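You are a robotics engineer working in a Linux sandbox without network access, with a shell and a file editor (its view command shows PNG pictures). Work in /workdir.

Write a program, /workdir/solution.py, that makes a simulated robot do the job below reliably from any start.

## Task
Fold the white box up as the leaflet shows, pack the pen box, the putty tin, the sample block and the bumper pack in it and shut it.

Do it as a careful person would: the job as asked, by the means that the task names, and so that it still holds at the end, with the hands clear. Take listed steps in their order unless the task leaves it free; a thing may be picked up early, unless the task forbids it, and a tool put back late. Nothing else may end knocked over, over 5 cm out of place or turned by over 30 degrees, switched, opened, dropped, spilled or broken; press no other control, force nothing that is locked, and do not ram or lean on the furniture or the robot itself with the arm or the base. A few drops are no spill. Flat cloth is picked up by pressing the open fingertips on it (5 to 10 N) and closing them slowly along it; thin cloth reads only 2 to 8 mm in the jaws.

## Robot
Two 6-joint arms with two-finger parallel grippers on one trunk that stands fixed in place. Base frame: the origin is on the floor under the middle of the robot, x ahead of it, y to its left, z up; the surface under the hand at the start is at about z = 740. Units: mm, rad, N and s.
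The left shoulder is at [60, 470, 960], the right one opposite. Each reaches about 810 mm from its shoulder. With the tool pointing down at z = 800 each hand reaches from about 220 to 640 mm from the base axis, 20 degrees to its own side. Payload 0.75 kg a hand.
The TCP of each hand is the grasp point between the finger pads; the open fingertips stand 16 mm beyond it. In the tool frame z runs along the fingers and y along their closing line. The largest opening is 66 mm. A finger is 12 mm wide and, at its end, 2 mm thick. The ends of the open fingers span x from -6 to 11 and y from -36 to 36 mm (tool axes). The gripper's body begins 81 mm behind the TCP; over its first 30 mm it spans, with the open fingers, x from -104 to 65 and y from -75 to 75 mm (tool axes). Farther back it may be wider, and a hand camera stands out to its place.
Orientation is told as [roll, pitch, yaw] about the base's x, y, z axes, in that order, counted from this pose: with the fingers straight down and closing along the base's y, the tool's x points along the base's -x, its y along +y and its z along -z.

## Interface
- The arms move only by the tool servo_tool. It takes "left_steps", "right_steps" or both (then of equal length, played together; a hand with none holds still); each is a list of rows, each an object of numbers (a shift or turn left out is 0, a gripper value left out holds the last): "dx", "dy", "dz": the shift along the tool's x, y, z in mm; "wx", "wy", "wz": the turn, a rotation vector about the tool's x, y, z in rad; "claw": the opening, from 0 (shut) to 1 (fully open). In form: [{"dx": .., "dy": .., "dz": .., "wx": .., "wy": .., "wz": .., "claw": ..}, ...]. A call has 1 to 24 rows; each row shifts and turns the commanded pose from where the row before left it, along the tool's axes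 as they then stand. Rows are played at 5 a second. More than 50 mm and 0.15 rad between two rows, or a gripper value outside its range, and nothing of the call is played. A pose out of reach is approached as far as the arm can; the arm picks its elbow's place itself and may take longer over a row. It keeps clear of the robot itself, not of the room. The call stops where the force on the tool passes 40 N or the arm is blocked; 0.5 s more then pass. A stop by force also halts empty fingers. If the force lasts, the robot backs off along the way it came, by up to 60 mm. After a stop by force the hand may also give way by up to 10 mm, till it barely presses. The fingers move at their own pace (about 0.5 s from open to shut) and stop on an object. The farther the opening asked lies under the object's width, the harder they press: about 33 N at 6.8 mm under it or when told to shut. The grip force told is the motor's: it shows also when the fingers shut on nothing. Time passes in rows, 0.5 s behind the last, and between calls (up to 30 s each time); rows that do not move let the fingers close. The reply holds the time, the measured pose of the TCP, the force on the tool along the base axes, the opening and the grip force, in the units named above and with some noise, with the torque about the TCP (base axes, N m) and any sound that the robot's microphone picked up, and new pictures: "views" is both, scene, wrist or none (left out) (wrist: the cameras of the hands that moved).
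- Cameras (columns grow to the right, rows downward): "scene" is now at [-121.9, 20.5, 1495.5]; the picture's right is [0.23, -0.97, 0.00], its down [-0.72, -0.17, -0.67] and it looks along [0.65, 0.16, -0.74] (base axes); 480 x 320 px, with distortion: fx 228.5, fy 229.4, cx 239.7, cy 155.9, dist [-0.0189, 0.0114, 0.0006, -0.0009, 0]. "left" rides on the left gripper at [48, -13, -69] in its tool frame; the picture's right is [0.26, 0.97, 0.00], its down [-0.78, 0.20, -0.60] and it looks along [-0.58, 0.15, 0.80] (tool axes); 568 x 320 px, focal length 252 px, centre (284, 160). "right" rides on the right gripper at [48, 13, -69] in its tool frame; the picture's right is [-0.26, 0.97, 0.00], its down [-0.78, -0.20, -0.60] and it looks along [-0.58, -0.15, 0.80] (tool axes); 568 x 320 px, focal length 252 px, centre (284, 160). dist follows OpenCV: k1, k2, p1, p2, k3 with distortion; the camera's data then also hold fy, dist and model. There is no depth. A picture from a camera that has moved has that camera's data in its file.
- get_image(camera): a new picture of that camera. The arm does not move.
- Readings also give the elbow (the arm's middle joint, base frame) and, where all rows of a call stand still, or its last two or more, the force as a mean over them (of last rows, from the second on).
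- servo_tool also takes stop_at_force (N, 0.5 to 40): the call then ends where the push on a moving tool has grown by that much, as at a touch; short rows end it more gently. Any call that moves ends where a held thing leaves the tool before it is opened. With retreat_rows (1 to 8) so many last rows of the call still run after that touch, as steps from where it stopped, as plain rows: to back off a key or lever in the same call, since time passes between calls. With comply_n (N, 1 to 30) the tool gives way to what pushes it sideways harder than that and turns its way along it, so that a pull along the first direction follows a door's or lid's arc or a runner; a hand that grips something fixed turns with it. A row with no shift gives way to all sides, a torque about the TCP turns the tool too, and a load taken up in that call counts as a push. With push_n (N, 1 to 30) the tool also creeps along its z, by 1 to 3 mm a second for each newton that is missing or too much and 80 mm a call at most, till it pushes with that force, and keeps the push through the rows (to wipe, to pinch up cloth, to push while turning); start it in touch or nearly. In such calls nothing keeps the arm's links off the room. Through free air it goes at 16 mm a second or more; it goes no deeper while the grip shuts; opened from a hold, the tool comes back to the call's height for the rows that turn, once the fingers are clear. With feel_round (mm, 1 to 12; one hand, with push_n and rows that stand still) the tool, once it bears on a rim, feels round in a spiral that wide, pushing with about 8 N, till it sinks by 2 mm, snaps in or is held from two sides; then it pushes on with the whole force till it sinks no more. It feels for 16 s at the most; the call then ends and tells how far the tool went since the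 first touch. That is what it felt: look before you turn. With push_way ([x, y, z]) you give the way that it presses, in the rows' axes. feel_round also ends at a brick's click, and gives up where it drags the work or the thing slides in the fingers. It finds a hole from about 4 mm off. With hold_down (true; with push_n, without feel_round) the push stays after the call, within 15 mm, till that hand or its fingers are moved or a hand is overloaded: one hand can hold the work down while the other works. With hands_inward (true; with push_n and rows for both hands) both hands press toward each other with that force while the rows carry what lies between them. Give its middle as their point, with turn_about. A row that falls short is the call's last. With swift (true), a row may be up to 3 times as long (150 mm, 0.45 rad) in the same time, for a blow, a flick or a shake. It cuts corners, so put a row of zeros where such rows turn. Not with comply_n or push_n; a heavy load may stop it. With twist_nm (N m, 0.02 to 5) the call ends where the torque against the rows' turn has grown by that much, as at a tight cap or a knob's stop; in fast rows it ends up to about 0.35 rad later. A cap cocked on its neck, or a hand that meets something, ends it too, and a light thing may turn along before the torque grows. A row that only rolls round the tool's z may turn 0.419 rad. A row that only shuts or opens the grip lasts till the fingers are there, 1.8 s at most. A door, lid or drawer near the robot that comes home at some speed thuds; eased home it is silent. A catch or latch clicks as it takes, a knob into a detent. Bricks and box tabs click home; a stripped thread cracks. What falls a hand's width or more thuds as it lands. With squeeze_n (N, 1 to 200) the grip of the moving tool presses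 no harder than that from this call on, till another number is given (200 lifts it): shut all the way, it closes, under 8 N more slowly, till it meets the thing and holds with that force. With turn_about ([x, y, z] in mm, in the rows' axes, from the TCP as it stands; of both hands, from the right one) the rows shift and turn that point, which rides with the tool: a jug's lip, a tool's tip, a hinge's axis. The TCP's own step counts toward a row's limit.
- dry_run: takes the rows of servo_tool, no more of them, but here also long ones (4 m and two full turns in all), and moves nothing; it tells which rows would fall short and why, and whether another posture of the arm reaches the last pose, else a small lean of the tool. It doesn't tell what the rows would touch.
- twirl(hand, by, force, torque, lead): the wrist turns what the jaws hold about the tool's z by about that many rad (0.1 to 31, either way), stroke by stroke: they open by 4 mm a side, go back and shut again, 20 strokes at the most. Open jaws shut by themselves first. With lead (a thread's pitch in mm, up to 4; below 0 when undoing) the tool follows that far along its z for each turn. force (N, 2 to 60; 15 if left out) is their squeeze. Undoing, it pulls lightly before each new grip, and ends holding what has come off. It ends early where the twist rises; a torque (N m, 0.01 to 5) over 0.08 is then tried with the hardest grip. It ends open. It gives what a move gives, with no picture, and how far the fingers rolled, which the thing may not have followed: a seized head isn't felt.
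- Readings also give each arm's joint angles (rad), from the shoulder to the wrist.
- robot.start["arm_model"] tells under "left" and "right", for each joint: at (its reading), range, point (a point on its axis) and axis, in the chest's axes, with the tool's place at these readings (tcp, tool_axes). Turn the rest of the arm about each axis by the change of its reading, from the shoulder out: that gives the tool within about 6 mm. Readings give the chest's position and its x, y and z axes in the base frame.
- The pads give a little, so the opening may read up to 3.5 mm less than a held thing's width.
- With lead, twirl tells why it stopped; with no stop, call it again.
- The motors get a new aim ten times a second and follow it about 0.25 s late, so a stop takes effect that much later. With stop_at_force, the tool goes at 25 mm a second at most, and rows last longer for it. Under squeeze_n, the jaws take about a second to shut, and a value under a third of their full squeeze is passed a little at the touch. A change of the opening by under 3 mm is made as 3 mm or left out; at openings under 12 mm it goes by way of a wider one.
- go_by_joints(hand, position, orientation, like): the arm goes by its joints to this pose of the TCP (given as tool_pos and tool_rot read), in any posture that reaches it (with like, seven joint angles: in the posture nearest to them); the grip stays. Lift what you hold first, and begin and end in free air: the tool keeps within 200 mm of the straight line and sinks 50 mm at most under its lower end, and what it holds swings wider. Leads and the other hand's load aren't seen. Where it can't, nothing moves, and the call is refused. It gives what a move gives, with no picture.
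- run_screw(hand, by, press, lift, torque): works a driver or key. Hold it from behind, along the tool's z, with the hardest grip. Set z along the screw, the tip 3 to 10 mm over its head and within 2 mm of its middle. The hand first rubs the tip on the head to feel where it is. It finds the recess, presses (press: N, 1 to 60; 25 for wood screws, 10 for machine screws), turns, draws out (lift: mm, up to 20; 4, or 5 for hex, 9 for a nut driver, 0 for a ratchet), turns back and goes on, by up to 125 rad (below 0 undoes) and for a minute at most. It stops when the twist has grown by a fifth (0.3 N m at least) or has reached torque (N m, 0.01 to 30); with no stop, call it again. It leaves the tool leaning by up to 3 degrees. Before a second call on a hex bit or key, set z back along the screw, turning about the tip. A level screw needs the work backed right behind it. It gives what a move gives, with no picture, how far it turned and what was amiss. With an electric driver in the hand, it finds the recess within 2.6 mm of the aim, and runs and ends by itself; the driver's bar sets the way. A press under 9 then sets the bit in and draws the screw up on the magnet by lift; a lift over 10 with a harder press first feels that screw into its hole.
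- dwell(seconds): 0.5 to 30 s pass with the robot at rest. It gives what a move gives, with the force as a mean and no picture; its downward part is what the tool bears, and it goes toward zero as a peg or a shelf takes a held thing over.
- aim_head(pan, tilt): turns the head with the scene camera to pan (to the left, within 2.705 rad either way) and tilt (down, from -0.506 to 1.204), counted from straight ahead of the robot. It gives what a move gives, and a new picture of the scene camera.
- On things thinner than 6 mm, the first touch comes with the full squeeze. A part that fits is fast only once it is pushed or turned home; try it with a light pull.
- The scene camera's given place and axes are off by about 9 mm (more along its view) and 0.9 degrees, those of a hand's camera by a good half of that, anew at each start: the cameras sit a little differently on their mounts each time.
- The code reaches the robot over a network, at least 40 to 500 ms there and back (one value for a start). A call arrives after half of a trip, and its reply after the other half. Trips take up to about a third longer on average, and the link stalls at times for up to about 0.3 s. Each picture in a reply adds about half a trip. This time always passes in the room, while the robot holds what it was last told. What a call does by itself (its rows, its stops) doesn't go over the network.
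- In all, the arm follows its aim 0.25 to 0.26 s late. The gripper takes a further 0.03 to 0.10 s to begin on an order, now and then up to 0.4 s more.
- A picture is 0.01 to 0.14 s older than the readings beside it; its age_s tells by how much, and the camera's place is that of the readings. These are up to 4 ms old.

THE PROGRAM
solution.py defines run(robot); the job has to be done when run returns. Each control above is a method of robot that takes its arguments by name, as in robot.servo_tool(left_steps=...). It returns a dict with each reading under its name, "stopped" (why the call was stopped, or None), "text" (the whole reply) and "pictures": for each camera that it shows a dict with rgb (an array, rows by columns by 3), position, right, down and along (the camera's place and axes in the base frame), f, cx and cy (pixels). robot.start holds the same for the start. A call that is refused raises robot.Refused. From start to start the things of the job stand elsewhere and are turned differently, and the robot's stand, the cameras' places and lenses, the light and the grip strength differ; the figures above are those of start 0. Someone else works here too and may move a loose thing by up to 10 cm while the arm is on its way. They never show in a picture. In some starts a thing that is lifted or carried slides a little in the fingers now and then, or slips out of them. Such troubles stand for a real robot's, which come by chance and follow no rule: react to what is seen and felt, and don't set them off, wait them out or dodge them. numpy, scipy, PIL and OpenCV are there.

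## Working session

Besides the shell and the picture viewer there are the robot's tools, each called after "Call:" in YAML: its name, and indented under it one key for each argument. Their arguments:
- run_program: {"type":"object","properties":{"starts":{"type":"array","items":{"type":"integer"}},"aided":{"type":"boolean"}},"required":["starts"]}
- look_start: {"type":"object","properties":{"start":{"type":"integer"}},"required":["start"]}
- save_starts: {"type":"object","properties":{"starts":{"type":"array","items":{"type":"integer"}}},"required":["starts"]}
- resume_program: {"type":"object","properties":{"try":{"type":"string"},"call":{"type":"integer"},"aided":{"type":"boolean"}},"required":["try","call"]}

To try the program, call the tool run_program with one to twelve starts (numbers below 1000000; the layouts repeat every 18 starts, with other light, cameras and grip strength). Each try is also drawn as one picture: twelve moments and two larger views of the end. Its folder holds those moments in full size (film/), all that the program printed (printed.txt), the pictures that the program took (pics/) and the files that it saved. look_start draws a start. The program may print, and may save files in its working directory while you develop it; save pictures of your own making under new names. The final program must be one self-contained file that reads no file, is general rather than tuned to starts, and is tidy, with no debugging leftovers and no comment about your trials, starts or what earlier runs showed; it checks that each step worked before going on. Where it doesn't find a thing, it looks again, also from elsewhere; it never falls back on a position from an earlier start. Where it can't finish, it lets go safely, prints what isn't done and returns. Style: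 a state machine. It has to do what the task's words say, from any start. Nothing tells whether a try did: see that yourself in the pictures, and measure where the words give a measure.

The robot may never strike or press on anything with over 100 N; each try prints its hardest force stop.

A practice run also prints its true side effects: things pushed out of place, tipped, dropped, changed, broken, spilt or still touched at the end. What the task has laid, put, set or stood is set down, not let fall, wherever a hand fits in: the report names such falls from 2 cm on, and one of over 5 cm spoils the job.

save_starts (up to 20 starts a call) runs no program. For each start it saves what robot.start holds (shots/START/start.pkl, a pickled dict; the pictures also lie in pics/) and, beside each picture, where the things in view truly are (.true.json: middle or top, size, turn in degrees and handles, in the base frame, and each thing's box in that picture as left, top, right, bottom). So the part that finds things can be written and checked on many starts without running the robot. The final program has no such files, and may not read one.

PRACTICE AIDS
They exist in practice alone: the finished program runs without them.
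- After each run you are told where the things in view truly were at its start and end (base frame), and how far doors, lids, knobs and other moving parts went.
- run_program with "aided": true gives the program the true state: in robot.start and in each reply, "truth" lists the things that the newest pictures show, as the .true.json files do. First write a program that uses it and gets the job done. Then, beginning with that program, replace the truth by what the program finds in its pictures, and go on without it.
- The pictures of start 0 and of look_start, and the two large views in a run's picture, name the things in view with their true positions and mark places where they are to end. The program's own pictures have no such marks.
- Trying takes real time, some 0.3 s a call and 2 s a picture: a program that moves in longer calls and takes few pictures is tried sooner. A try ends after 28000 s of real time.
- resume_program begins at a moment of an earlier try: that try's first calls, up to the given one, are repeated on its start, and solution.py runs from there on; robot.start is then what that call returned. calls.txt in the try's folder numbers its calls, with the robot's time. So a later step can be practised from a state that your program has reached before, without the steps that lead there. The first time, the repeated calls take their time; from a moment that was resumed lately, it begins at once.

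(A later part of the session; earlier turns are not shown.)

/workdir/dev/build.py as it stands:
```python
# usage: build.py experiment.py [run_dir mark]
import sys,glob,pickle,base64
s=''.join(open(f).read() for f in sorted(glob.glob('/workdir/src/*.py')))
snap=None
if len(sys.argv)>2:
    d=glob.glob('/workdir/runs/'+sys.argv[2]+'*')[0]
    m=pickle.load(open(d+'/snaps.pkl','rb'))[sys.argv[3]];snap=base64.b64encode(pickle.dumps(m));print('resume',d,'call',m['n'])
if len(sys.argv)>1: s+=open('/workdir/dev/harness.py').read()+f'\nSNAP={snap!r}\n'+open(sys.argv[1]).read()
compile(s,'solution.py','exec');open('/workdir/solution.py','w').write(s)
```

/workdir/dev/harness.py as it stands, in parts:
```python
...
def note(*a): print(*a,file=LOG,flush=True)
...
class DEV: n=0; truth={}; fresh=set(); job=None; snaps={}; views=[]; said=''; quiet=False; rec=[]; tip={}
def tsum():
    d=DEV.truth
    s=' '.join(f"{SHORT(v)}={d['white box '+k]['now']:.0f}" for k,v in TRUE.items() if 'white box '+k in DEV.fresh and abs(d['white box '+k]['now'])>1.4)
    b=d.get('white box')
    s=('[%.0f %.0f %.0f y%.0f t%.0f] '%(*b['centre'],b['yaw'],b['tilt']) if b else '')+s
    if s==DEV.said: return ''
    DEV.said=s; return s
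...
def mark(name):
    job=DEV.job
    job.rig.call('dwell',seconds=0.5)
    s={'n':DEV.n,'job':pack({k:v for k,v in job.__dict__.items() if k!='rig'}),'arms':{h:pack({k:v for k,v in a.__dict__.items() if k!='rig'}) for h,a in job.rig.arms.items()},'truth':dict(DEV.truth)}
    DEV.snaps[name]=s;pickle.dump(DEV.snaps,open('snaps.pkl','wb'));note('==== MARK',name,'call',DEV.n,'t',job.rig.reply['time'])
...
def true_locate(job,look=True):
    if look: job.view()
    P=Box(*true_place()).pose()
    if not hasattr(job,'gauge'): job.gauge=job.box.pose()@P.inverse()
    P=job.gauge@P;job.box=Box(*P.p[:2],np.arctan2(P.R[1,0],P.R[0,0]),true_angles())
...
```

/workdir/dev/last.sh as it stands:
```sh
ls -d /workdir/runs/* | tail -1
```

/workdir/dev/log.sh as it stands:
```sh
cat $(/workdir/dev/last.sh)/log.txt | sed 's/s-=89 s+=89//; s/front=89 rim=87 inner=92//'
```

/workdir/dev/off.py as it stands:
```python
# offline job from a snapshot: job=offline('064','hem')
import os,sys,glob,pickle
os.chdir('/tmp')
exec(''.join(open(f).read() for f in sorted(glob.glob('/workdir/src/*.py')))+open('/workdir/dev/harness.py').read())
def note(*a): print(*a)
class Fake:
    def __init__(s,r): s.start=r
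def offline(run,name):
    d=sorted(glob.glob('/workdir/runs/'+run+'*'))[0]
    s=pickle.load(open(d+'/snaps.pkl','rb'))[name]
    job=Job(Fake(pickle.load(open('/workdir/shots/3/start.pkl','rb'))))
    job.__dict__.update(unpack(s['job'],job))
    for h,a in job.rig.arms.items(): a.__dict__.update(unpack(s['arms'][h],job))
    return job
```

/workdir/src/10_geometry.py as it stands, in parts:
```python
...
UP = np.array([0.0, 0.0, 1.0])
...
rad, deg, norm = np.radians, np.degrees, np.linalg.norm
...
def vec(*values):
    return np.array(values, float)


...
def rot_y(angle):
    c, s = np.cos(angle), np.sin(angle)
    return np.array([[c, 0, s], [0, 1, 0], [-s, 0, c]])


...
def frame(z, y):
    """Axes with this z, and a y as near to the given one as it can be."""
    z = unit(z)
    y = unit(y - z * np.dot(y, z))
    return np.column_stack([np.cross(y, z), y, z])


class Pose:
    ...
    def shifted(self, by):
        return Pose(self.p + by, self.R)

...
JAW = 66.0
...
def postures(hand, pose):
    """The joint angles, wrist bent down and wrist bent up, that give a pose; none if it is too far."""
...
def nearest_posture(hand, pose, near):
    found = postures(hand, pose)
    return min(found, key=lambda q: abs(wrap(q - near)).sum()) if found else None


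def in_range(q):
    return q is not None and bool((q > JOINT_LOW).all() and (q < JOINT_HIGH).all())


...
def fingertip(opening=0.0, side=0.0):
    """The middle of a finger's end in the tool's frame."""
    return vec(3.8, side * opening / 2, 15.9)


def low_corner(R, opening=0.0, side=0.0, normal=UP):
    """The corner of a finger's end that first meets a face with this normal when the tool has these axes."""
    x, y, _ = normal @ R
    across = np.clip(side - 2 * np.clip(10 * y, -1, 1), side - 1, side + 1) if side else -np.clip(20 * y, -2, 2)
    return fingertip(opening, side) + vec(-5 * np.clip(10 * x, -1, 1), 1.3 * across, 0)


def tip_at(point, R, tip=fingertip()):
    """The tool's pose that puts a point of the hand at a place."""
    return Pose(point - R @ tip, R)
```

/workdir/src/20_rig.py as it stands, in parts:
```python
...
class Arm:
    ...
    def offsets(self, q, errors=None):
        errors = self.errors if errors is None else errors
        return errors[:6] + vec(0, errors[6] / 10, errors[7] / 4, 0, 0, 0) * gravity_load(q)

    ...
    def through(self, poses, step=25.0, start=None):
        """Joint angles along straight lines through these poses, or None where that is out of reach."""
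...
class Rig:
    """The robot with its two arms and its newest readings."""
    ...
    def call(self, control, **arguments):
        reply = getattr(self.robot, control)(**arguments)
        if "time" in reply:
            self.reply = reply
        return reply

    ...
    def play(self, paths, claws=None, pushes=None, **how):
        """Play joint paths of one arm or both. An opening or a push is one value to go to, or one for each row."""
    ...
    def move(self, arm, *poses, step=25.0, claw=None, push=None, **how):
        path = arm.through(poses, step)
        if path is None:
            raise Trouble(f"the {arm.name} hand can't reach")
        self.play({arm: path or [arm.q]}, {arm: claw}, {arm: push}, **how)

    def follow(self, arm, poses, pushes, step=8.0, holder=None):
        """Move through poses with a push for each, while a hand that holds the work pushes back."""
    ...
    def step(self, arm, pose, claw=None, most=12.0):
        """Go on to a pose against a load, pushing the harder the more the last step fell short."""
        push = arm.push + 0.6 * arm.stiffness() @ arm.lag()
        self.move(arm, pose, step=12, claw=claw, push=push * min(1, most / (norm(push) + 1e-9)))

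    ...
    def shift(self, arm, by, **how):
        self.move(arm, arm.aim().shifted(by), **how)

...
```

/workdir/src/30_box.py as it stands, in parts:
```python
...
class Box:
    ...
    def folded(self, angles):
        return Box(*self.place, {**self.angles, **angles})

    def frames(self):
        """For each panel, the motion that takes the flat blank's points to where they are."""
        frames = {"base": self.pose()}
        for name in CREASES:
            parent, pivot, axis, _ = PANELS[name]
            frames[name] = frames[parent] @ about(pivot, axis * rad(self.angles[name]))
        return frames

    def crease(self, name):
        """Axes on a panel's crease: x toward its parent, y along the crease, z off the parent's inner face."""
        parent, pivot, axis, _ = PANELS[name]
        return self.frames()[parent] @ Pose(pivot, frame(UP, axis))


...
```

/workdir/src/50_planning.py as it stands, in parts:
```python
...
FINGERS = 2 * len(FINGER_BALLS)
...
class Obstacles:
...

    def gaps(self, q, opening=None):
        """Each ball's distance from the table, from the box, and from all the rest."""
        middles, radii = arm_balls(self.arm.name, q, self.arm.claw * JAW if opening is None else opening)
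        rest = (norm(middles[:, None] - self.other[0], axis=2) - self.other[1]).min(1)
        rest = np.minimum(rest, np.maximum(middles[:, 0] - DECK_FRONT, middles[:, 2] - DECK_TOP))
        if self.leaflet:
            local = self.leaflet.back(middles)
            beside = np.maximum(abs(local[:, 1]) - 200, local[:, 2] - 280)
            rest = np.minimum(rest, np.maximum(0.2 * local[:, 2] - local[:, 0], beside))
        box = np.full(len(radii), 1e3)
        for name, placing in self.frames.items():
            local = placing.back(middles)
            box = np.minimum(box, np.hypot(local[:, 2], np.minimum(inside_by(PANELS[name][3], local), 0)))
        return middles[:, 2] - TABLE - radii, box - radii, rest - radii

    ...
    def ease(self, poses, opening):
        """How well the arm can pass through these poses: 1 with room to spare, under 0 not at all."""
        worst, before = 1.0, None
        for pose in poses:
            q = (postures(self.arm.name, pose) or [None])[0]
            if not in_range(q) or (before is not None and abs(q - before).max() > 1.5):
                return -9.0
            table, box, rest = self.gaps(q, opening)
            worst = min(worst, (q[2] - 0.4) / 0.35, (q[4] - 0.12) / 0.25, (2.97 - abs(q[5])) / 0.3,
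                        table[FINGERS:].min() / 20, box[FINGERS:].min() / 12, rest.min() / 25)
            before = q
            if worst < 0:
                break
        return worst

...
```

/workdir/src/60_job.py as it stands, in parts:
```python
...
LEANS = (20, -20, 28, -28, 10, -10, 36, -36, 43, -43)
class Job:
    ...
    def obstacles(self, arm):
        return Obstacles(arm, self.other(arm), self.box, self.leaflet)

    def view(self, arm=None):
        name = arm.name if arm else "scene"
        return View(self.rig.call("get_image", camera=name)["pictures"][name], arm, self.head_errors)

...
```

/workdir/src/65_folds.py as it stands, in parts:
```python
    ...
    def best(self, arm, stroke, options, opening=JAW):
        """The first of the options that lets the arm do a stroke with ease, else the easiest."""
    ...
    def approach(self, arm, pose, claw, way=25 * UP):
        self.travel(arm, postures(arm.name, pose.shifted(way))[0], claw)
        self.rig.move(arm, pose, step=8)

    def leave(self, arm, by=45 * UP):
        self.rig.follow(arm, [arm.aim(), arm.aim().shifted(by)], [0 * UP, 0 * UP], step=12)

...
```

```bash
cd /workdir && cat > dev/e.py <<'E'
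def lay_over(job,arm,name,peak):
    rig=job.rig;s={'+':1,'-':-1}.get(name[-1],0);a0=job.box.angles
    K=[(-28,-16,35,0),(-28,-2,60,0),(-27,6,82,.2),(-22,16,98,.55),(-15,21,107,1)]
    for a in np.linspace(75,peak,6):
        u,_,n=rot_y(rad(a))@(-25,0,-1.5);K.append((u,n,90+deg(np.arcsin((n-3)/JAW)),1))
    def stroke(flip,lean):
        out=[]
        for u,n,rho,down in K:
            C=job.box.folded({k:a0[k]*(1-down) for k in('back','lid')}).crease(name)
            e=rad(np.interp(down,(0,1),(10,50))) if s else rad(90-lean)
            Rm=C.R@rot_y(rad(rho))@frame(vec(np.sin(e),(s or 1)*np.cos(e),0),-flip*UP)
            out.append(tip_at(C((u,-s*48,n)),Rm,fingertip(JAW,flip)))
        return out
    opt=job.best(arm,stroke,itertools.product((1,-1),(0,) if s else (0,)+LEANS));P=stroke(*opt);DEV.tip[arm.name]=fingertip(JAW,opt[0])
    DEV.quiet=True;job.approach(arm,P[0],1.0,-45*P[0].R[:,2]);DEV.quiet=False
    for p in P[1:]: rig.step(arm,p,most=6)
    DEV.quiet=True;rig.call('dwell',seconds=5);job.view(arm);note(tsum())
    rig.follow(arm,[P[-2],P[-3],P[-4],P[-5],P[-6],P[-6].shifted(130*UP)],[0*UP]*6,step=14);true_locate(job);note(tsum())
def experiment(job):
    rig,L,R=job.rig,job.left,job.right
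    lay_over(job,L,'wing-',156);mark('w1')
    lay_over(job,L,'wing+',156);mark('w2')
    lay_over(job,L,'flap',172);mark('flap')
E
python3 dev/build.py dev/e.py 079 back
```

```text
resume /workdir/runs/079_start3 call 278
```

Call:
resume_program:
  try: "079_start3"
  call: 278
  aided: true

```text
start 3: the program ran to its end; ended at 601 s after 0 calls; force stops 0; side effects: kit box is still touched; picture: runs/081_start3/film.png
truly, at the start (base frame, mm): white box middle [463.0, -21.0, 741.0], turned 3.0 degrees; pen box middle [423.0, 545.0, 750.0], turned 126.0 degrees; white box inside top [463.0, -20.0, 743.0], turned 3.0 degrees; putty tin middle [298.0, 387.0, 750.0], turned 30.0 degrees; sample block middle [692.0, -318.0, 749.0], turned 151.0 degrees; bumper pack middle [443.0, -331.0, 750.0], turned -142.0 degrees; white box left front ear middle [354.0, -150.0, 741.0], turned to -0.0 degrees (shut 90.0, open 0.0); white box left side middle [347.0, -28.0, 741.0], turned to 0.0 degrees (shut 90.0, open 0.0); white box front wall middle [470.0, -142.0, 741.0], turned to -0.0 degrees (shut 90.0, open 0.0); white box wall top middle [471.0, -170.0, 741.0], turned to -0.0 degrees (shut 90.0, open 0.0); white box inner wall middle [473.0, -198.0, 741.0], turned to 0.0 degrees (shut 90.0, open 0.0); white box left lid wing middle [343.0, 213.0, 741.0], turned to 0.0 degrees (shut 90.0, open 0.0); white box left back ear middle [340.0, 93.0, 741.0], turned to 0.0 degrees (shut 90.0, open 0.0); white box lid middle [449.0, 216.0, 741.0], turned to 0.0 degrees (shut 90.0, open 0.0); white box back wall middle [456.0, 100.0, 741.0], turned to -0.0 degrees (shut 90.0, open 0.0); white box right front ear middle [586.0, -137.0, 741.0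], turned to -0.0 degrees (shut 90.0, open 0.0)
truly, at the end (base frame, mm): white box middle [422.0, -44.0, 741.0], turned 2.0 degrees; pen box middle [423.0, 545.0, 750.0], turned 126.0 degrees; white box inside top [422.0, -43.0, 743.0], turned 2.0 degrees; putty tin middle [298.0, 387.0, 750.0], turned 30.0 degrees; sample block middle [692.0, -318.0, 749.0], turned 151.0 degrees; bumper pack middle [443.0, -331.0, 750.0], turned -142.0 degrees; white box inner wall middle [425.0, -134.0, 767.0], turned to 91.9 degrees (shut 90.0, open 0.0); white box front wall middle [425.0, -141.0, 766.0], turned to 89.4 degrees (shut 90.0, open 0.0); white box wall top middle [425.0, -138.0, 791.0], turned to 87.3 degrees (shut 90.0, open 0.0); white box lid flap middle [414.0, 238.0, 908.0], turned to 1.5 degrees (shut 90.0, open 0.0); white box left side middle [330.0, -47.0, 766.0], turned to 89.0 degrees (shut 90.0, open 0.0); white box right side middle [514.0, -42.0, 766.0], turned to 89.0 degrees (shut 90.0, open 0.0); white box left back ear middle [355.0, 42.0, 766.0], turned to 101.5 degrees (shut 90.0, open 0.0); white box right back ear middle [485.0, 45.0, 766.0], turned to 101.2 degrees (shut 90.0, open 0.0); white box back wall middle [419.0, 75.0, 752.0], turned to 25.5 degrees (shut 90.0, open 0.0); white box lid middle [416.0, 161.0, 828.0], turned to 20.3 degrees (shut 90.0, open 0.0)
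truly, parts that move: white box left front ear turns from 90 (shut) to 0 (open) degrees: -0 at the start, -0 to -0 on the way, -0 at the end; white box left side turns from 90 (shut) to 0 (open) degrees: 0 at the start, 0 to 89 on the way, 89 at the end; white box front wall turns from 90 (shut) to 0 (open) degrees: -0 at the start, -0 to 89.4 on the way, 89.4 at the end; white box wall top turns from 90 (shut) to 0 (open) degrees: -0 at the start, -0 to 87.3 on the way, 87.3 at the end; white box inner wall turns from 90 (shut) to 0 (open) degrees: 0 at the start, 0 to 91.9 on the way, 91.9 at the end; white box left lid wing turns from 90 (shut) to 0 (open) degrees: 0 at the start, 0 to 0 on the way, 0 at the end; white box left back ear turns from 90 (shut) to 0 (open) degrees: 0 at the start, 0 to 101.5 on the way, 101.5 at the end; white box lid turns from 90 (shut) to 0 (open) degrees: 0 at the start, 0 to 20.3 on the way, 20.3 at the end
```

```bash
cd /workdir && dev/log.sh | sed 's/be[+-]=10[12]//g; s/fe[+-]=90//g' | tr -s ' '
```

```text
Traceback (most recent call last):
 File "solution.py", line 1095, in run
 try: experiment(job)
 ~~~~~~~~~~^^^^^
 File "solution.py", line 1123, in experiment
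 lay_over(job,L,'wing-',156);mark('w1')
 ~~~~~~~~^^^^^^^^^^^^^^^^^^^
 File "solution.py", line 1116, in lay_over
 opt=job.best(arm,stroke,itertools.product((1,-1),(0,) if s else (0,)+LEANS));P=stroke(*opt);DEV.tip[arm.name]=fingertip(JAW,opt[0])
 File "solution.py", line 894, in best
 raise Trouble(f"the {arm.name} hand has no room")
<run_path>.Trouble: the left hand has no room
```

```bash
cd /workdir && cat >> dev/off.py <<'E'
def why(job,arm,poses,opening=JAW):
    o=job.obstacles(arm)
    for p in poses:
        q=(postures(arm.name,p) or [None])[0]
        if q is None: print('  far');continue
        t,b,r=o.gaps(q,opening);print('  ',p.p.round(),deg(q).round(),in_range(q),'table %.0f box %.0f(%d) rest %.0f(%d)'%(t[FINGERS:].min(),b[FINGERS:].min(),b[FINGERS:].argmin(),r.min(),r.argmin()-FINGERS))
def dry(job,after={}):
    "kinematic stand-in for the robot; after = angles to set at marks"
    global mark,true_locate
    T=[0]
    def call(self,control,**kw):
        r=dict(self.reply);r['stopped']=None;r['text']=''
        T[0]+=kw.get('seconds',0.8)+0.2*max([len(v) for k,v in kw.items() if k.endswith('_steps')]+[0]);r['time']=T[0]
        for h,a in self.arms.items():
            r[h+'_joint angles']=np.insert(a.q-a.offsets(a.q),2,0);r[h+'_ft_force']=-a.push;r[h+'_opening']=a.claw*JAW
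        self.reply=r;return r
    Rig.call=call;Job.view=lambda s,a=None:None;job.rig.call('x')
    def mark(n): print('MARK',n,round(T[0]));job.box.angles.update(after.get(n,{}))
    def true_locate(j,look=True): pass
    best=Job.best
    def b2(self,arm,stroke,options,opening=JAW):
        options=list(options)
        try: return best(self,arm,stroke,options,opening)
        except Trouble:
            for o in options[:2]: print(o);why(self,arm,stroke(*o),opening)
            raise
    Job.best=b2
    exec(open('/workdir/dev/e.py').read(),globals());experiment(job)
E
cat > /tmp/a.py <<'E'
exec(open('/workdir/dev/off.py').read())
dry(offline('079','back'),{'w1':{'back':12,'lid':12,'wing-':92},'w2':{'wing+':92}})
E
python3 /tmp/a.py 2>&1 | grep -v '^    \|File'
```

```text
(1, 0)
   [314. 194. 881.] [ 35.   2. 136.  68.  26.  16.] True table 159 box 26(2) rest 79(4)
   [324. 192. 883.] [ 34.   4. 131.  55.  31.  53.] True table 166 box 18(2) rest 78(4)
   [327. 213. 861.] [ 29.   7. 132.  60.  34.  65.] True table 135 box 2(2) rest 78(4)
   [333. 237. 821.] [ 21.  16. 131.  64.  41.  65.] True table 90 box -17(10) rest 95(4)
   [340. 251. 762.] [ 15.  32. 124.  65.  49.  58.] True table 23 box 39(10) rest 118(4)
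   [347. 252. 764.] [ 15.  33. 121.  62.  51.  61.] True table 25 box 38(10) rest 127(4)
   [354. 252. 764.] [ 14.  34. 119.  61.  52.  64.] True table 25 box 38(10) rest 136(4)
   [361. 252. 764.] [ 14.  34. 118.  60.  52.  64.] True table 25 box 38(10) rest 142(4)
   [368. 252. 763.] [ 14.  34. 118.  61.  51.  62.] True table 24 box 38(10) rest 145(4)
   [373. 252. 761.] [ 14.  34. 119.  64.  48.  57.] True table 23 box 38(10) rest 144(4)
   [377. 253. 758.] [ 15.  33. 121.  68.  44.  50.] True table 21 box 39(10) rest 141(4)
(-1, 0)
   [308. 190. 883.] [  36.    1.  136.   68.   26. -162.] True table 161 box -5(10) rest 73(0)
   [320. 187. 887.] [  35.    3.  131.   54.   31. -125.] True table 163 box -1(10) rest 81(0)
   [327. 207. 865.] [  30.    7.  131.   59.   34. -113.] True table 136 box 0(2) rest 77(0)
   [334. 231. 826.] [  22.   16.  130.   63.   41. -113.] True table 93 box 11(9) rest 96(0)
   [342. 246. 767.] [  16.   32.  123.   64.   49. -120.] True table 29 box -11(8) rest 119(0)
   [349. 246. 768.] [  16.   32.  121.   62.   51. -117.] True table 31 box -12(8) rest 129(0)
   [356. 246. 769.] [  15.   33.  119.   61.   52. -115.] True table 31 box -12(8) rest 137(0)
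   [363. 246. 769.] [  15.   34.  117.   60.   52. -115.] True table 31 box -12(8) rest 143(0)
   [369. 246. 768.] [  15.   34.  117.   61.   51. -117.] True table 30 box -12(8) rest 146(0)
   [374. 247. 766.] [  15.   33.  118.   64.   48. -121.] True table 28 box -13(8) rest 146(0)
   [378. 247. 763.] [  16.   32.  121.   68.   44. -128.] True table 26 box -12(8) rest 142(0)
Traceback (most recent call last):
Trouble: the left hand has no room
```

```bash
cd /workdir && python3 - <<'E'
s=open('src/50_planning.py').read()
s=s.replace("def gaps(self, q, opening=None):","def gaps(self, q, opening=None, folded=None):")
s=s.replace("for name, placing in self.frames.items():","for name, placing in (folded.frames() if folded else self.frames).items():")
s=s.replace("table, box, rest = self.gaps(q, opening)\n","table, box, rest = self.gaps(q, opening, getattr(pose, 'box', None))\n")
open('src/50_planning.py','w').write(s)
s=open('dev/off.py').read()
s=s.replace("o.gaps(q,opening)","o.gaps(q,opening,getattr(p,'box',None))");open('dev/off.py','w').write(s)
s=open('dev/e.py').read()
s=s.replace("C=job.box.folded({k:a0[k]*(1-down) for k in('back','lid')}).crease(name)","B=job.box.folded({k:a0[k]*(1-down) for k in('back','lid')});C=B.crease(name)").replace("fingertip(JAW,flip)))\n","fingertip(JAW,flip)));out[-1].box=B\n")
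open('dev/e.py','w').write(s)
E
python3 /tmp/a.py 2>&1 | grep -v '^    \|File'; python3 dev/build.py dev/e.py 079 back
```

```text
best left 1.0 (1, 0)


MARK w1 31
best left 1.0 (-1, 0)


MARK w2 61
best left 1.0 (1, 0)


MARK flap 91
resume /workdir/runs/079_start3 call 278
```

Call:
resume_program:
  try: "079_start3"
  call: 278
  aided: true

```text
start 3: the program ran to its end; ended at 635 s after 17 calls; force stops 0; side effects: kit box is still touched; kit box inner is still touched; picture: runs/082_start3/film.png
truly, at the start (base frame, mm): white box middle [463.0, -21.0, 741.0], turned 3.0 degrees; pen box middle [423.0, 545.0, 750.0], turned 126.0 degrees; white box inside top [463.0, -20.0, 743.0], turned 3.0 degrees; putty tin middle [298.0, 387.0, 750.0], turned 30.0 degrees; sample block middle [692.0, -318.0, 749.0], turned 151.0 degrees; bumper pack middle [443.0, -331.0, 750.0], turned -142.0 degrees; white box left front ear middle [354.0, -150.0, 741.0], turned to -0.0 degrees (shut 90.0, open 0.0); white box left side middle [347.0, -28.0, 741.0], turned to 0.0 degrees (shut 90.0, open 0.0); white box front wall middle [470.0, -142.0, 741.0], turned to -0.0 degrees (shut 90.0, open 0.0); white box wall top middle [471.0, -170.0, 741.0], turned to -0.0 degrees (shut 90.0, open 0.0); white box inner wall middle [473.0, -198.0, 741.0], turned to 0.0 degrees (shut 90.0, open 0.0); white box left lid wing middle [343.0, 213.0, 741.0], turned to 0.0 degrees (shut 90.0, open 0.0); white box left back ear middle [340.0, 93.0, 741.0], turned to 0.0 degrees (shut 90.0, open 0.0); white box lid middle [449.0, 216.0, 741.0], turned to 0.0 degrees (shut 90.0, open 0.0); white box back wall middle [456.0, 100.0, 741.0], turned to -0.0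 degrees (shut 90.0, open 0.0); white box right front ear middle [586.0, -137.0, 741.0], turned to -0.0 degrees (shut 90.0, open 0.0)
truly, at the end (base frame, mm): white box middle [426.0, -47.0, 741.0], turned 0.0 degrees; pen box middle [423.0, 545.0, 750.0], turned 126.0 degrees; white box inside top [426.0, -45.0, 743.0], turned 0.0 degrees; putty tin middle [298.0, 387.0, 750.0], turned 30.0 degrees; sample block middle [692.0, -318.0, 749.0], turned 151.0 degrees; bumper pack middle [443.0, -331.0, 750.0], turned -142.0 degrees; white box inner wall middle [425.0, -136.0, 767.0], turned to 91.8 degrees (shut 90.0, open 0.0); white box front wall middle [425.0, -143.0, 766.0], turned to 89.4 degrees (shut 90.0, open 0.0); white box wall top middle [425.0, -140.0, 791.0], turned to 87.4 degrees (shut 90.0, open 0.0); white box left side middle [334.0, -46.0, 766.0], turned to 89.0 degrees (shut 90.0, open 0.0); white box right side middle [518.0, -47.0, 766.0], turned to 89.0 degrees (shut 90.0, open 0.0); white box left back ear middle [362.0, 42.0, 766.0], turned to 101.4 degrees (shut 90.0, open 0.0); white box right back ear middle [492.0, 41.0, 766.0], turned to 101.1 degrees (shut 90.0, open 0.0); white box left lid wing middle [330.0, 193.0, 765.0], turned to 53.9 degrees (shut 90.0, open 0.0); white box back wall middle [427.0, 75.0, 742.0], turned to 1.2 degrees (shut 90.0, open 0.0); white box lid flap middle [429.0, 302.0, 758.0], turned to 0.2 degrees (shut 90.0, open 0.0)
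truly, parts that move: white box left front ear turns from 90 (shut) to 0 (open) degrees: -0 at the start, -0 to -0 on the way, -0 at the end; white box left side turns from 90 (shut) to 0 (open) degrees: 0 at the start, 0 to 89 on the way, 89 at the end; white box front wall turns from 90 (shut) to 0 (open) degrees: -0 at the start, -0 to 89.4 on the way, 89.4 at the end; white box wall top turns from 90 (shut) to 0 (open) degrees: -0 at the start, -0 to 87.4 on the way, 87.4 at the end; white box inner wall turns from 90 (shut) to 0 (open) degrees: 0 at the start, 0 to 91.9 on the way, 91.8 at the end; white box left lid wing turns from 90 (shut) to 0 (open) degrees: 0 at the start, 0 to 93.1 on the way, 53.9 at the end; white box left back ear turns from 90 (shut) to 0 (open) degrees: 0 at the start, 0 to 101.5 on the way, 101.4 at the end; white box lid turns from 90 (shut) to 0 (open) degrees: 0 at the start, 0 to 20.6 on the way, 0 at the end
```

```bash
cd /workdir && cat > dev/log.sh <<'E'
cat $(/workdir/dev/last.sh)/log.txt | sed 's/s-=89 s+=89//; s/front=89 rim=87 inner=92//; s/be[+-]=10[12]//g; s/fe[+-]=90//g' | tr -s ' '
E
dev/log.sh
```

```text
best left 1.0 (1, 0)
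281 L10 [-115.9 239.9 118.4] e[-0.4 0.5 -1.2] F[-4 2 0] o65.8 g0 [422 -44 741 y2 t0] lid=21
282 L9 [-117. 250.6 104.2] e[-2.7 -1.1 -0.6] F[0 1 2] o66.0 g1 [422 -44 741 y2 t0] lid=18 w-=23 flap=-4
283 L6 [-118. 267. 73.1] e[-8.5 -3.5 -0.9] F[-8 2 2] o66.0 g2 [422 -44 741 y2 t0] lid=17 w-=42 flap=-2
284 L6 [-105.8 284.7 24.5] e[-3.4 -0.8 3.4] F[-12 4 12] o65.0 g0 [423 -45 741 y1 t0] w-=63
285 L1 [-101. 284.4 26.1] e[-5.6 -1.4 2.3] F[-13 5 13] o64.6 g0 [424 -45 741 y1 t0] w-=66
286 L1 [-96.7 284.2 27.4] e[-8.4 -1.8 2.1] F[-15 6 17] o64.0 g0 [425 -46 741 y0 t0] w-=68
287 L1 [-92.8 284.6 27.7] e[-11.5 -1.6 2.8] F[-16 6 17] o65.0 g0 [425 -46 741 y0 t0] w-=69
288 L1 [-83.3 282.3 25.4] e[-8.6 -3.7 3.2] F[-10 3 9] o66.0 g1 [426 -47 741 y0 t0] w-=80
289 L2 [-75. 280.6 19.8] e[-5.6 -5. 2.4] F[-3 -1 5] o65.9 g1 [426 -47 741 y-1 t0] w-=91
290 L2 [-72.8 280.8 14.5] e[-7.6 -5.2 2.6] F[-5 0 5] o66.0 g1 [426 -47 741 y-1 t0] w-=92
[426 -47 741 y-1 t0] w-=93
[426 -47 741 y0 t0] w-=54
==== MARK w1 call 295 t 635.0
Traceback (most recent call last):
 File "solution.py", line 1095, in run
 try: experiment(job)
 ~~~~~~~~~~^^^^^
 File "solution.py", line 1124, in experiment
 lay_over(job,L,'wing+',156);mark('w2')
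 ~~~~~~~~^^^^^^^^^^^^^^^^^^^
 File "solution.py", line 1116, in lay_over
 opt=job.best(arm,stroke,itertools.product((1,-1),(0,) if s else (0,)+LEANS));P=stroke(*opt);DEV.tip[arm.name]=fingertip(JAW,opt[0])
 File "solution.py", line 894, in best
 raise Trouble(f"the {arm.name} hand has no room")
<run_path>.Trouble: the left hand has no room
```

```bash
cd /workdir && cat > dev/e.py <<'E'
def twist(job,arm,name,peak):
    rig=job.rig;C=job.box.crease(name);s={'+':1,'-':-1}.get(name[-1],0)
    A=np.linspace(0,peak,8)
    def stroke(flip,inc):
        out=[]
        for a in A:
            e=rad(np.interp(a,(0,90),(inc,25)) if s else 90-inc)
            out.append(tip_at(C(rot_y(rad(a))@(-27 if s else -23,-s*53,0)),C.R@rot_y(rad(a))@frame(vec(np.sin(e),(s or 1)*np.cos(e),0),flip*UP)))
        return out
    P=stroke(*job.best(arm,stroke,itertools.product((1,-1),(25,15,8) if s else (0,)+LEANS),20))
    job.approach(arm,P[0],0.5,-45*P[0].R[:,2]);rig.play({arm:[arm.q]*4},{arm:0.0},squeeze_n=200)
    rig.move(arm,*P[1:],step=18);rig.call('dwell',seconds=2)
    rig.move(arm,P[-2],P[-3],P[-4],step=18);rig.play({arm:[arm.q]*2},{arm:0.2});rig.shift(arm,-45*P[-4].R[:,2])
    true_locate(job);note(tsum())
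def press_over(job,arm,name,peak):
    rig=job.rig;s={'+':1,'-':-1}.get(name[-1],0);a0=job.box.angles;along=-s*25
    start=60-40*np.cos(rad(a0[name]))
    K=[((start-66,0),(start,0),d) for d in (0,.33,.66,1)]
    for a in np.linspace(max(a0[name],60),peak,8):
        u,_,n=rot_y(rad(a))@(-25,0,-1.5);K.append(((u,n-1.5),(np.interp(a,(105,140),(start,54)),np.interp(a,(105,140),(0,6))),1))
    O=[min(norm(np.subtract(a,b)),JAW) for a,b,_ in K]
    def stroke(lean,flip):
        out=[]
        for (a,b,down),o in zip(K,O):
            B=job.box.folded({k:a0[k]*(1-down) for k in('back','lid')});C=B.crease(name)
            e=rad(90-lean*(down if s else 1))
            Rm=C.R@rot_y(np.pi/2+np.arctan2(a[1]-b[1],b[0]-a[0]))@frame(vec(np.sin(e),(s or 1)*np.cos(e),0),-flip*UP)
            out.append(tip_at(C((a[0],along,a[1]+1.5)),Rm,low_corner(Rm,o,flip)));out[-1].box=B
        return out
    if s:
        def stroke(lean,flip):
            out=[]
            for (a,b,down),o in zip(K,O):
                B=job.box.folded({k:a0[k]*(1-down) for k in('back','lid')});C=B.crease(name);e=rad(90-lean)
                Rm=C.R@rot_y(np.pi/2+np.arctan2(a[1]-b[1],b[0]-a[0]))@frame(vec(np.sin(e),s*np.cos(e),0),-flip*UP)
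                out.append(tip_at(C((a[0],along,a[1]+1.5)),Rm,low_corner(Rm,o,flip)));out[-1].box=B
            return out
    opt=job.best(arm,stroke,itertools.product((35,42,25) if s else (0,)+LEANS,(1,-1)));P=stroke(*opt);DEV.tip[arm.name]=fingertip(JAW,opt[1])
    job.approach(arm,P[0].shifted(-4*P[0].R[:,2]),1.0,-55*P[0].R[:,2]);rig.move(arm,*P[1:4],step=12);rig.move(arm,push=-8*UP);DEV.quiet=False
    for p,o,k in zip(P[4:],O[4:],K[4:]):
        DEV.tip[arm.name]=fingertip(o,opt[1]);rig.move(arm,p,step=12,claw=o/JAW,push=-np.interp(k[1][1],(0,3),(8,5))*UP)
    DEV.quiet=True;rig.call('dwell',seconds=5);job.view(arm);note(tsum())
    rig.play({arm:arm.through(P[-2:4:-1],60)},{arm:np.array(O[-2:4:-1])/JAW},{arm:0*UP});job.leave(arm,75*UP);true_locate(job);note(tsum())
def experiment(job):
    rig,L,R=job.rig,job.left,job.right;DEV.quiet=True
    twist(job,L,'wing-',112);twist(job,L,'wing+',112);twist(job,L,'flap',85);mark('twisted')
    press_over(job,L,'wing-',156);mark('w1')
    press_over(job,L,'wing+',156);mark('w2')
    press_over(job,L,'flap',172);mark('flap')
E
cat > /tmp/a.py <<'E'
exec(open('/workdir/dev/off.py').read())
dry(offline('079','back'),{'twisted':{'wing-':58,'wing+':58,'flap':45},'w1':{'back':1,'lid':3,'wing-':92},'w2':{'wing+':92}})
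E
python3 /tmp/a.py 2>&1 | grep -v '^    \|File'; python3 dev/build.py dev/e.py 079 back
```

```text
best left 0.91 (-1, 8)

best left 0.79 (-1, 25)

best left 1.0 (-1, 0)

MARK twisted 64
best left 1.0 (35, 1)


MARK w1 97
best left 1.0 (35, -1)


MARK w2 124
best left 1.0 (0, 1)


MARK flap 155
resume /workdir/runs/079_start3 call 278
```

Call:
resume_program:
  try: "079_start3"
  call: 278
  aided: true

```text
start 3: the program ran to its end; ended at 778 s after 81 calls; force stops 0; side effects: kit box is still touched; kit box flap is still touched; picture: runs/083_start3/film.png
truly, at the start (base frame, mm): white box middle [463.0, -21.0, 741.0], turned 3.0 degrees; pen box middle [423.0, 545.0, 750.0], turned 126.0 degrees; white box inside top [463.0, -20.0, 743.0], turned 3.0 degrees; putty tin middle [298.0, 387.0, 750.0], turned 30.0 degrees; sample block middle [692.0, -318.0, 749.0], turned 151.0 degrees; bumper pack middle [443.0, -331.0, 750.0], turned -142.0 degrees; white box left front ear middle [354.0, -150.0, 741.0], turned to -0.0 degrees (shut 90.0, open 0.0); white box left side middle [347.0, -28.0, 741.0], turned to 0.0 degrees (shut 90.0, open 0.0); white box front wall middle [470.0, -142.0, 741.0], turned to -0.0 degrees (shut 90.0, open 0.0); white box wall top middle [471.0, -170.0, 741.0], turned to -0.0 degrees (shut 90.0, open 0.0); white box inner wall middle [473.0, -198.0, 741.0], turned to 0.0 degrees (shut 90.0, open 0.0); white box left lid wing middle [343.0, 213.0, 741.0], turned to 0.0 degrees (shut 90.0, open 0.0); white box left back ear middle [340.0, 93.0, 741.0], turned to 0.0 degrees (shut 90.0, open 0.0); white box lid middle [449.0, 216.0, 741.0], turned to 0.0 degrees (shut 90.0, open 0.0); white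 box back wall middle [456.0, 100.0, 741.0], turned to -0.0 degrees (shut 90.0, open 0.0); white box right front ear middle [586.0, -137.0, 741.0], turned to -0.0 degrees (shut 90.0, open 0.0)
truly, at the end (base frame, mm): white box middle [421.0, -45.0, 741.0], turned 2.0 degrees; pen box middle [423.0, 545.0, 750.0], turned 126.0 degrees; white box inside top [421.0, -44.0, 743.0], turned 2.0 degrees; putty tin middle [298.0, 387.0, 750.0], turned 30.0 degrees; sample block middle [692.0, -318.0, 749.0], turned 151.0 degrees; bumper pack middle [443.0, -331.0, 750.0], turned -142.0 degrees; white box lid flap middle [412.0, 263.0, 746.0], turned to 166.8 degrees (shut 90.0, open 0.0); white box inner wall middle [424.0, -135.0, 767.0], turned to 91.8 degrees (shut 90.0, open 0.0); white box front wall middle [425.0, -142.0, 766.0], turned to 89.4 degrees (shut 90.0, open 0.0); white box wall top middle [424.0, -139.0, 791.0], turned to 87.3 degrees (shut 90.0, open 0.0); white box lid middle [414.0, 192.0, 741.0], turned to -0.0 degrees (shut 90.0, open 0.0); white box left side middle [330.0, -48.0, 766.0], turned to 89.0 degrees (shut 90.0, open 0.0); white box right side middle [513.0, -42.0, 766.0], turned to 89.0 degrees (shut 90.0, open 0.0); white box right lid wing middle [507.0, 198.0, 760.0], turned to 71.9 degrees (shut 90.0, open 0.0); white box left lid wing middle [319.0, 192.0, 759.0], turned to 65.2 degrees (shut 90.0, open 0.0); white box left back ear middle [354.0, 40.0, 766.0], turned to 101.4 degrees (shut 90.0, open 0.0)
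truly, parts that move: white box left front ear turns from 90 (shut) to 0 (open) degrees: -0 at the start, -0 to -0 on the way, -0 at the end; white box left side turns from 90 (shut) to 0 (open) degrees: 0 at the start, 0 to 89 on the way, 89 at the end; white box front wall turns from 90 (shut) to 0 (open) degrees: -0 at the start, -0 to 89.4 on the way, 89.4 at the end; white box wall top turns from 90 (shut) to 0 (open) degrees: -0 at the start, -0 to 87.3 on the way, 87.3 at the end; white box inner wall turns from 90 (shut) to 0 (open) degrees: 0 at the start, 0 to 91.9 on the way, 91.8 at the end; white box left lid wing turns from 90 (shut) to 0 (open) degrees: 0 at the start, -0.1 to 111.7 on the way, 65.2 at the end; white box left back ear turns from 90 (shut) to 0 (open) degrees: 0 at the start, 0 to 101.5 on the way, 101.4 at the end; white box lid turns from 90 (shut) to 0 (open) degrees: 0 at the start, 0 to 23.2 on the way, -0 at the end
```

```bash
cd /workdir && dev/log.sh
```

```text
best left 0.91 (-1, 8)
[422 -44 741 y2 t0] back=25 w-=61
best left 0.8 (-1, 25)
[422 -44 741 y2 t0] back=26 w+=62
best left 1.0 (-1, 0)
[422 -45 741 y2 t0] back=24 lid=20 flap=45
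==== MARK twisted call 308 t 672.2
best left 1.0 (35, 1)
313 L8 [-101.2 258.1 24.4] e[-1.3 0.1 0.6] F[-3 1 11] o57.4 g0 [422 -45 741 y2 t0] w-=76 flap=44
314 L2 [-96.2 258.3 27.2] e[-1.8 0.3 0.9] F[-4 2 13] o52.6 g0 [422 -45 741 y2 t0] w-=85 flap=44
315 L2 [-91.6 258.4 27.9] e[-3.3 0.2 0.4] F[-5 2 12] o47.8 g0 [422 -45 741 y2 t0] w-=94 flap=44
316 L2 [-85.9 258.3 28.4] e[-3.6 0.1 1.1] F[-6 4 13] o42.7 g0 [422 -45 741 y2 t0] w-=102 flap=44
317 L1 [-84.1 257.7 25.3] e[-7.5 -0.4 -0.7] F[-2 1 5] o39.4 g0 [422 -45 741 y2 t0] w-=106 flap=44
318 L3 [-78.8 257.5 22.1] e[-7. -0.6 -1.2] F[1 0 1] o38.0 g2 [422 -45 741 y2 t0] w-=111 flap=44
319 L4 [-78.1 256.4 18.9] e[-10.3 -1.9 -0.7] F[-3 0 4] o38.5 g4 [422 -45 741 y2 t0] w-=112 flap=44
320 L3 [-78.2 255.6 15.1] e[-13.3 -2.8 0.3] F[-5 1 7] o34.2 g4 [422 -45 741 y1 t0] w-=112 flap=44
[423 -45 741 y1 t0] w-=110 flap=44
[423 -45 741 y1 t0] lid=4 w-=65 flap=44
==== MARK w1 call 326 t 709.7
best left 1.0 (35, -1)
331 L8 [ 98.8 258.7 24.8] e[-1. 0.7 1. ] F[2 0 6] o58.0 g1 [423 -45 741 y1 t0] w+=81 flap=44
332 L2 [ 95.5 259.4 27.2] e[1.2 1.4 1. ] F[ 6 -2 2] o53.6 g0 [423 -45 741 y1 t0] w+=87 flap=44
333 L2 [ 90.5 260.3 28.2] e[2.2 2.1 0.7] F[ 6 -2 2] o48.2 g0 [423 -45 741 y1 t0] w+=95 flap=44
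334 L2 [ 85.6 260.9 28.5] e[3.4 2.7 1.3] F[ 7 -2 3] o43.9 g0 [423 -45 741 y1 t0] w+=102 flap=44
335 L1 [ 79. 261.6 24.9] e[ 2.3 3.5 -0.8] F[2 0 1] o41.5 g2 [423 -45 741 y1 t0] w+=110 flap=44
336 L3 [ 76.6 262.2 23.9] e[4.8 4. 0.9] F[ 3 -1 0] o39.4 g2 [423 -45 741 y1 t0] w+=113 flap=44
337 L4 [ 75.7 261.9 22.9] e[7.9 3.7 3.4] F[2 0 6] o37.4 g3 [422 -45 741 y1 t0] w+=115 flap=44
338 L3 [ 74.8 262.3 19.8] e[10. 4.1 5.1] F[1 1 8] o33.5 g2 [422 -45 741 y1 t0] w+=122 flap=44

[421 -45 741 y2 t0] lid=4 w+=72 flap=44
==== MARK w2 call 344 t 743.8
best left 1.0 (0, 1)
349 L9 [ -0.7 345.3 21.3] e[-0.7 3.2 0.3] F[-5 4 13] o48.8 g0 [421 -45 741 y2 t0] w-=65 w+=72 flap=70
350 L3 [ -0.4 339.5 24.6] e[-0.3 3.7 0.6] F[-4 5 12] o44.0 g0 [421 -45 741 y2 t0] w-=65 w+=72 flap=82
351 L3 [ -0.1 333.4 25.7] e[-0.1 4.4 0.5] F[-5 7 12] o39.0 g0 [421 -45 741 y2 t0] w-=65 w+=72 flap=92
352 L2 [ 0.3 330. 24.8] e[0.3 8.1 0.2] F[-6 8 12] o33.4 g0 [421 -45 741 y2 t0] w-=65 w+=72 flap=101
353 L4 [ 0.1 320.8 19.6] e[ 0.2 5.2 -2.2] F[ 3 -2 1] o35.6 g2 [421 -45 741 y2 t0] w-=65 w+=72 flap=109
354 L5 [ 0.5 318.5 17. ] e[ 0.6 8.3 -0.6] F[2 2 3] o35.9 g3 [421 -45 741 y2 t0] w-=65 w+=72 flap=113
355 L3 [ 0.5 311. 12.2] e[0.6 4.9 0.5] F[2 0 4] o32.4 g2 [421 -45 741 y2 t0] w-=65 w+=72 flap=140
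356 L5 [ 0.6 306.6 4.6] e[ 0.7 5.3 -0.7] F[2 0 2] o29.9 g1 [421 -45 741 y2 t0] w-=65 w+=72 flap=168
[421 -45 741 y2 t0] w-=65 w+=72 flap=167
)
 ~~~~~~~~~~^^^^^^^^^^^^^^^^^^
 File "solution.py", line 1145, in press_over
 rig.play({arm:arm.through(P[-2:4:-1],60)},{arm:np.array(O[-2:4:-1])/JAW},{arm:0*UP});job.leave(arm,75*UP);true_locate(job);note(tsum())
 ~~~~~~~~^^^^^^^^^^^^^^^^^^^^^^^^^^^^^^^^^^^^^^^^^^^^^^^^^^^^^^^^^^^^^^^^^^^^^^^^^^^^
 File "solution.py", line 319, in play
 stopped = self.call("servo_tool", **steps, **how)["stopped"]
 ~~~~~~~~~^^^^^^^^^^^^^^^^^^^^^^^^^^^^^^
 File "solution.py", line 1050, in _logged
 r=_call(self,control,**kw);DEV.n+=1
 File "solution.py", line 289, in call
 reply = getattr(self.robot, control)(**arguments)
 return self._answer()
 ~~~~~~~~~~~~^^
Refused: row 1 steps farther than a row can; nothing moved
```

```bash
cd /workdir && python3 - <<'E'
s=open('dev/e.py').read()
i=s.index('def press_over');
s=s[:i]+'''def press_over(job,arm,name,peak):
    rig=job.rig;s={'+':1,'-':-1}.get(name[-1],0);a0=job.box.angles;along=-s*25
    wide=-40*np.cos(rad(a0[name]))-12
    K=[((wide,4),(wide+66,4),d) for d in (0,.33,.66)]+[((-21,0),(45,0),1)]
    for a in np.linspace(70,peak,8):
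        u,_,n=rot_y(rad(a))@(-28,0,-1.5);K.append(((u,n-1.5),(45,0),1))
    O=[min(norm(np.subtract(a,b)),JAW) for a,b,_ in K]
    def stroke(lean,flip):
        out=[]
        for (a,b,down),o in zip(K,O):
            B=job.box.folded({k:a0[k]*(1-down) for k in('back','lid')});C=B.crease(name);e=rad(90-lean)
            Rm=C.R@rot_y(np.pi/2+np.arctan2(a[1]-b[1],b[0]-a[0]))@frame(vec(np.sin(e),(s or 1)*np.cos(e),0),-flip*UP)
            out.append(tip_at(C((b[0]+2,along,b[1]+1.5)),Rm,low_corner(Rm,o,-flip)));out[-1].box=B
        return out
    opt=job.best(arm,stroke,itertools.product((25,35,42) if s else (0,)+LEANS,(1,-1)));P=stroke(*opt);DEV.tip[arm.name]=fingertip(JAW,opt[1])
    job.approach(arm,P[0],1.0,-55*P[0].R[:,2]);rig.move(arm,*P[1:4],step=12);rig.move(arm,push=-20*UP);DEV.quiet=False
    for p,o,k in zip(P[4:],O[4:],K[4:]):
        DEV.tip[arm.name]=fingertip(o,opt[1]);rig.move(arm,p,step=12,claw=(o-2)/JAW)
    DEV.quiet=True;rig.call('dwell',seconds=5);note(tsum())
    rig.play({arm:[nearest_posture(arm.name,p,arm.q) for p in P[-2:4:-1]]},{arm:np.array(O[-2:4:-1])/JAW},{arm:0*UP});job.leave(arm,75*UP);true_locate(job);note(tsum())
def experiment(job):
    rig,L,R=job.rig,job.left,job.right;DEV.quiet=True
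    press_over(job,L,'wing-',156);mark('w1')
    press_over(job,L,'wing+',156);mark('w2')
    press_over(job,L,'flap',172);mark('flap')
'''
s=s.replace("rig.play({arm:[nearest_posture(arm.name,p,arm.q) for p in P[-2:4:-1]]},{arm:np.array(O[-2:4:-1])/JAW},{arm:0*UP})","Q=arm.through(P[-2:4:-1],20);rig.play({arm:Q},{arm:np.linspace(O[-2],O[5],len(Q))/JAW},{arm:0*UP})")
open('dev/e.py','w').write(s)
E
cat > /tmp/a.py <<'E'
exec(open('/workdir/dev/off.py').read())
dry(offline('083','twisted'),{'w1':{'back':1,'lid':3,'wing-':92},'w2':{'wing+':92}})
E
python3 /tmp/a.py 2>&1 | grep -v '^    \|File\|^$'; python3 dev/build.py dev/e.py 083 twisted
```

```text
best left 1.0 (25, 1)
MARK w1 33
best left 1.0 (35, -1)
MARK w2 60
best left 1.0 (0, 1)
MARK flap 92
resume /workdir/runs/083_start3 call 308
```

Call:
resume_program:
  try: "083_start3"
  call: 308
  aided: true

```text
start 3: the program ran to its end; ended at 779 s after 51 calls; force stops 0; side effects: kit box is still touched; picture: runs/084_start3/film.png
truly, at the start (base frame, mm): white box middle [463.0, -21.0, 741.0], turned 3.0 degrees; pen box middle [423.0, 545.0, 750.0], turned 126.0 degrees; white box inside top [463.0, -20.0, 743.0], turned 3.0 degrees; putty tin middle [298.0, 387.0, 750.0], turned 30.0 degrees; sample block middle [692.0, -318.0, 749.0], turned 151.0 degrees; bumper pack middle [443.0, -331.0, 750.0], turned -142.0 degrees; white box left front ear middle [354.0, -150.0, 741.0], turned to -0.0 degrees (shut 90.0, open 0.0); white box left side middle [347.0, -28.0, 741.0], turned to 0.0 degrees (shut 90.0, open 0.0); white box front wall middle [470.0, -142.0, 741.0], turned to -0.0 degrees (shut 90.0, open 0.0); white box wall top middle [471.0, -170.0, 741.0], turned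 to -0.0 degrees (shut 90.0, open 0.0); white box inner wall middle [473.0, -198.0, 741.0], turned to 0.0 degrees (shut 90.0, open 0.0); white box left lid wing middle [343.0, 213.0, 741.0], turned to 0.0 degrees (shut 90.0, open 0.0); white box left back ear middle [340.0, 93.0, 741.0], turned to 0.0 degrees (shut 90.0, open 0.0); white box lid middle [449.0, 216.0, 741.0], turned to 0.0 degrees (shut 90.0, open 0.0); white box back wall middle [456.0, 100.0, 741.0], turned to -0.0 degrees (shut 90.0, open 0.0); white box right front ear middle [586.0, -137.0, 741.0], turned to -0.0 degrees (shut 90.0, open 0.0)
truly, at the end (base frame, mm): white box middle [422.0, -45.0, 741.0], turned 2.0 degrees; pen box middle [423.0, 545.0, 750.0], turned 126.0 degrees; white box inside top [422.0, -43.0, 743.0], turned 2.0 degrees; putty tin middle [298.0, 387.0, 750.0], turned 30.0 degrees; sample block middle [692.0, -318.0, 749.0], turned 151.0 degrees; bumper pack middle [443.0, -331.0, 750.0], turned -142.0 degrees; white box inner wall middle [424.0, -134.0, 767.0], turned to 91.8 degrees (shut 90.0, open 0.0); white box front wall middle [425.0, -142.0, 766.0], turned to 89.4 degrees (shut 90.0, open 0.0); white box wall top middle [425.0, -138.0, 791.0], turned to 87.3 degrees (shut 90.0, open 0.0); white box lid flap middle [411.0, 279.0, 771.0], turned to 99.5 degrees (shut 90.0, open 0.0); white box left side middle [330.0, -48.0, 766.0], turned to 89.0 degrees (shut 90.0, open 0.0); white box right side middle [513.0, -42.0, 766.0], turned to 89.0 degrees (shut 90.0, open 0.0); white box lid middle [414.0, 192.0, 746.0], turned to 2.8 degrees (shut 90.0, open 0.0); white box right lid wing middle [500.0, 197.0, 766.0], turned to 92.0 degrees (shut 90.0, open 0.0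); white box left lid wing middle [326.0, 192.0, 766.0], turned to 86.1 degrees (shut 90.0, open 0.0); white box left back ear middle [354.0, 41.0, 766.0], turned to 101.4 degrees (shut 90.0, open 0.0)
truly, parts that move: white box left front ear turns from 90 (shut) to 0 (open) degrees: -0 at the start, -0 to -0 on the way, -0 at the end; white box left side turns from 90 (shut) to 0 (open) degrees: 0 at the start, 0 to 89 on the way, 89 at the end; white box front wall turns from 90 (shut) to 0 (open) degrees: -0 at the start, -0 to 89.4 on the way, 89.4 at the end; white box wall top turns from 90 (shut) to 0 (open) degrees: -0 at the start, -0 to 87.3 on the way, 87.3 at the end; white box inner wall turns from 90 (shut) to 0 (open) degrees: 0 at the start, 0 to 91.9 on the way, 91.8 at the end; white box left lid wing turns from 90 (shut) to 0 (open) degrees: 0 at the start, -0.1 to 145.9 on the way, 86.1 at the end; white box left back ear turns from 90 (shut) to 0 (open) degrees: 0 at the start, 0 to 101.5 on the way, 101.4 at the end; white box lid turns from 90 (shut) to 0 (open) degrees: 0 at the start, 0 to 23.2 on the way, 2.8 at the end
```

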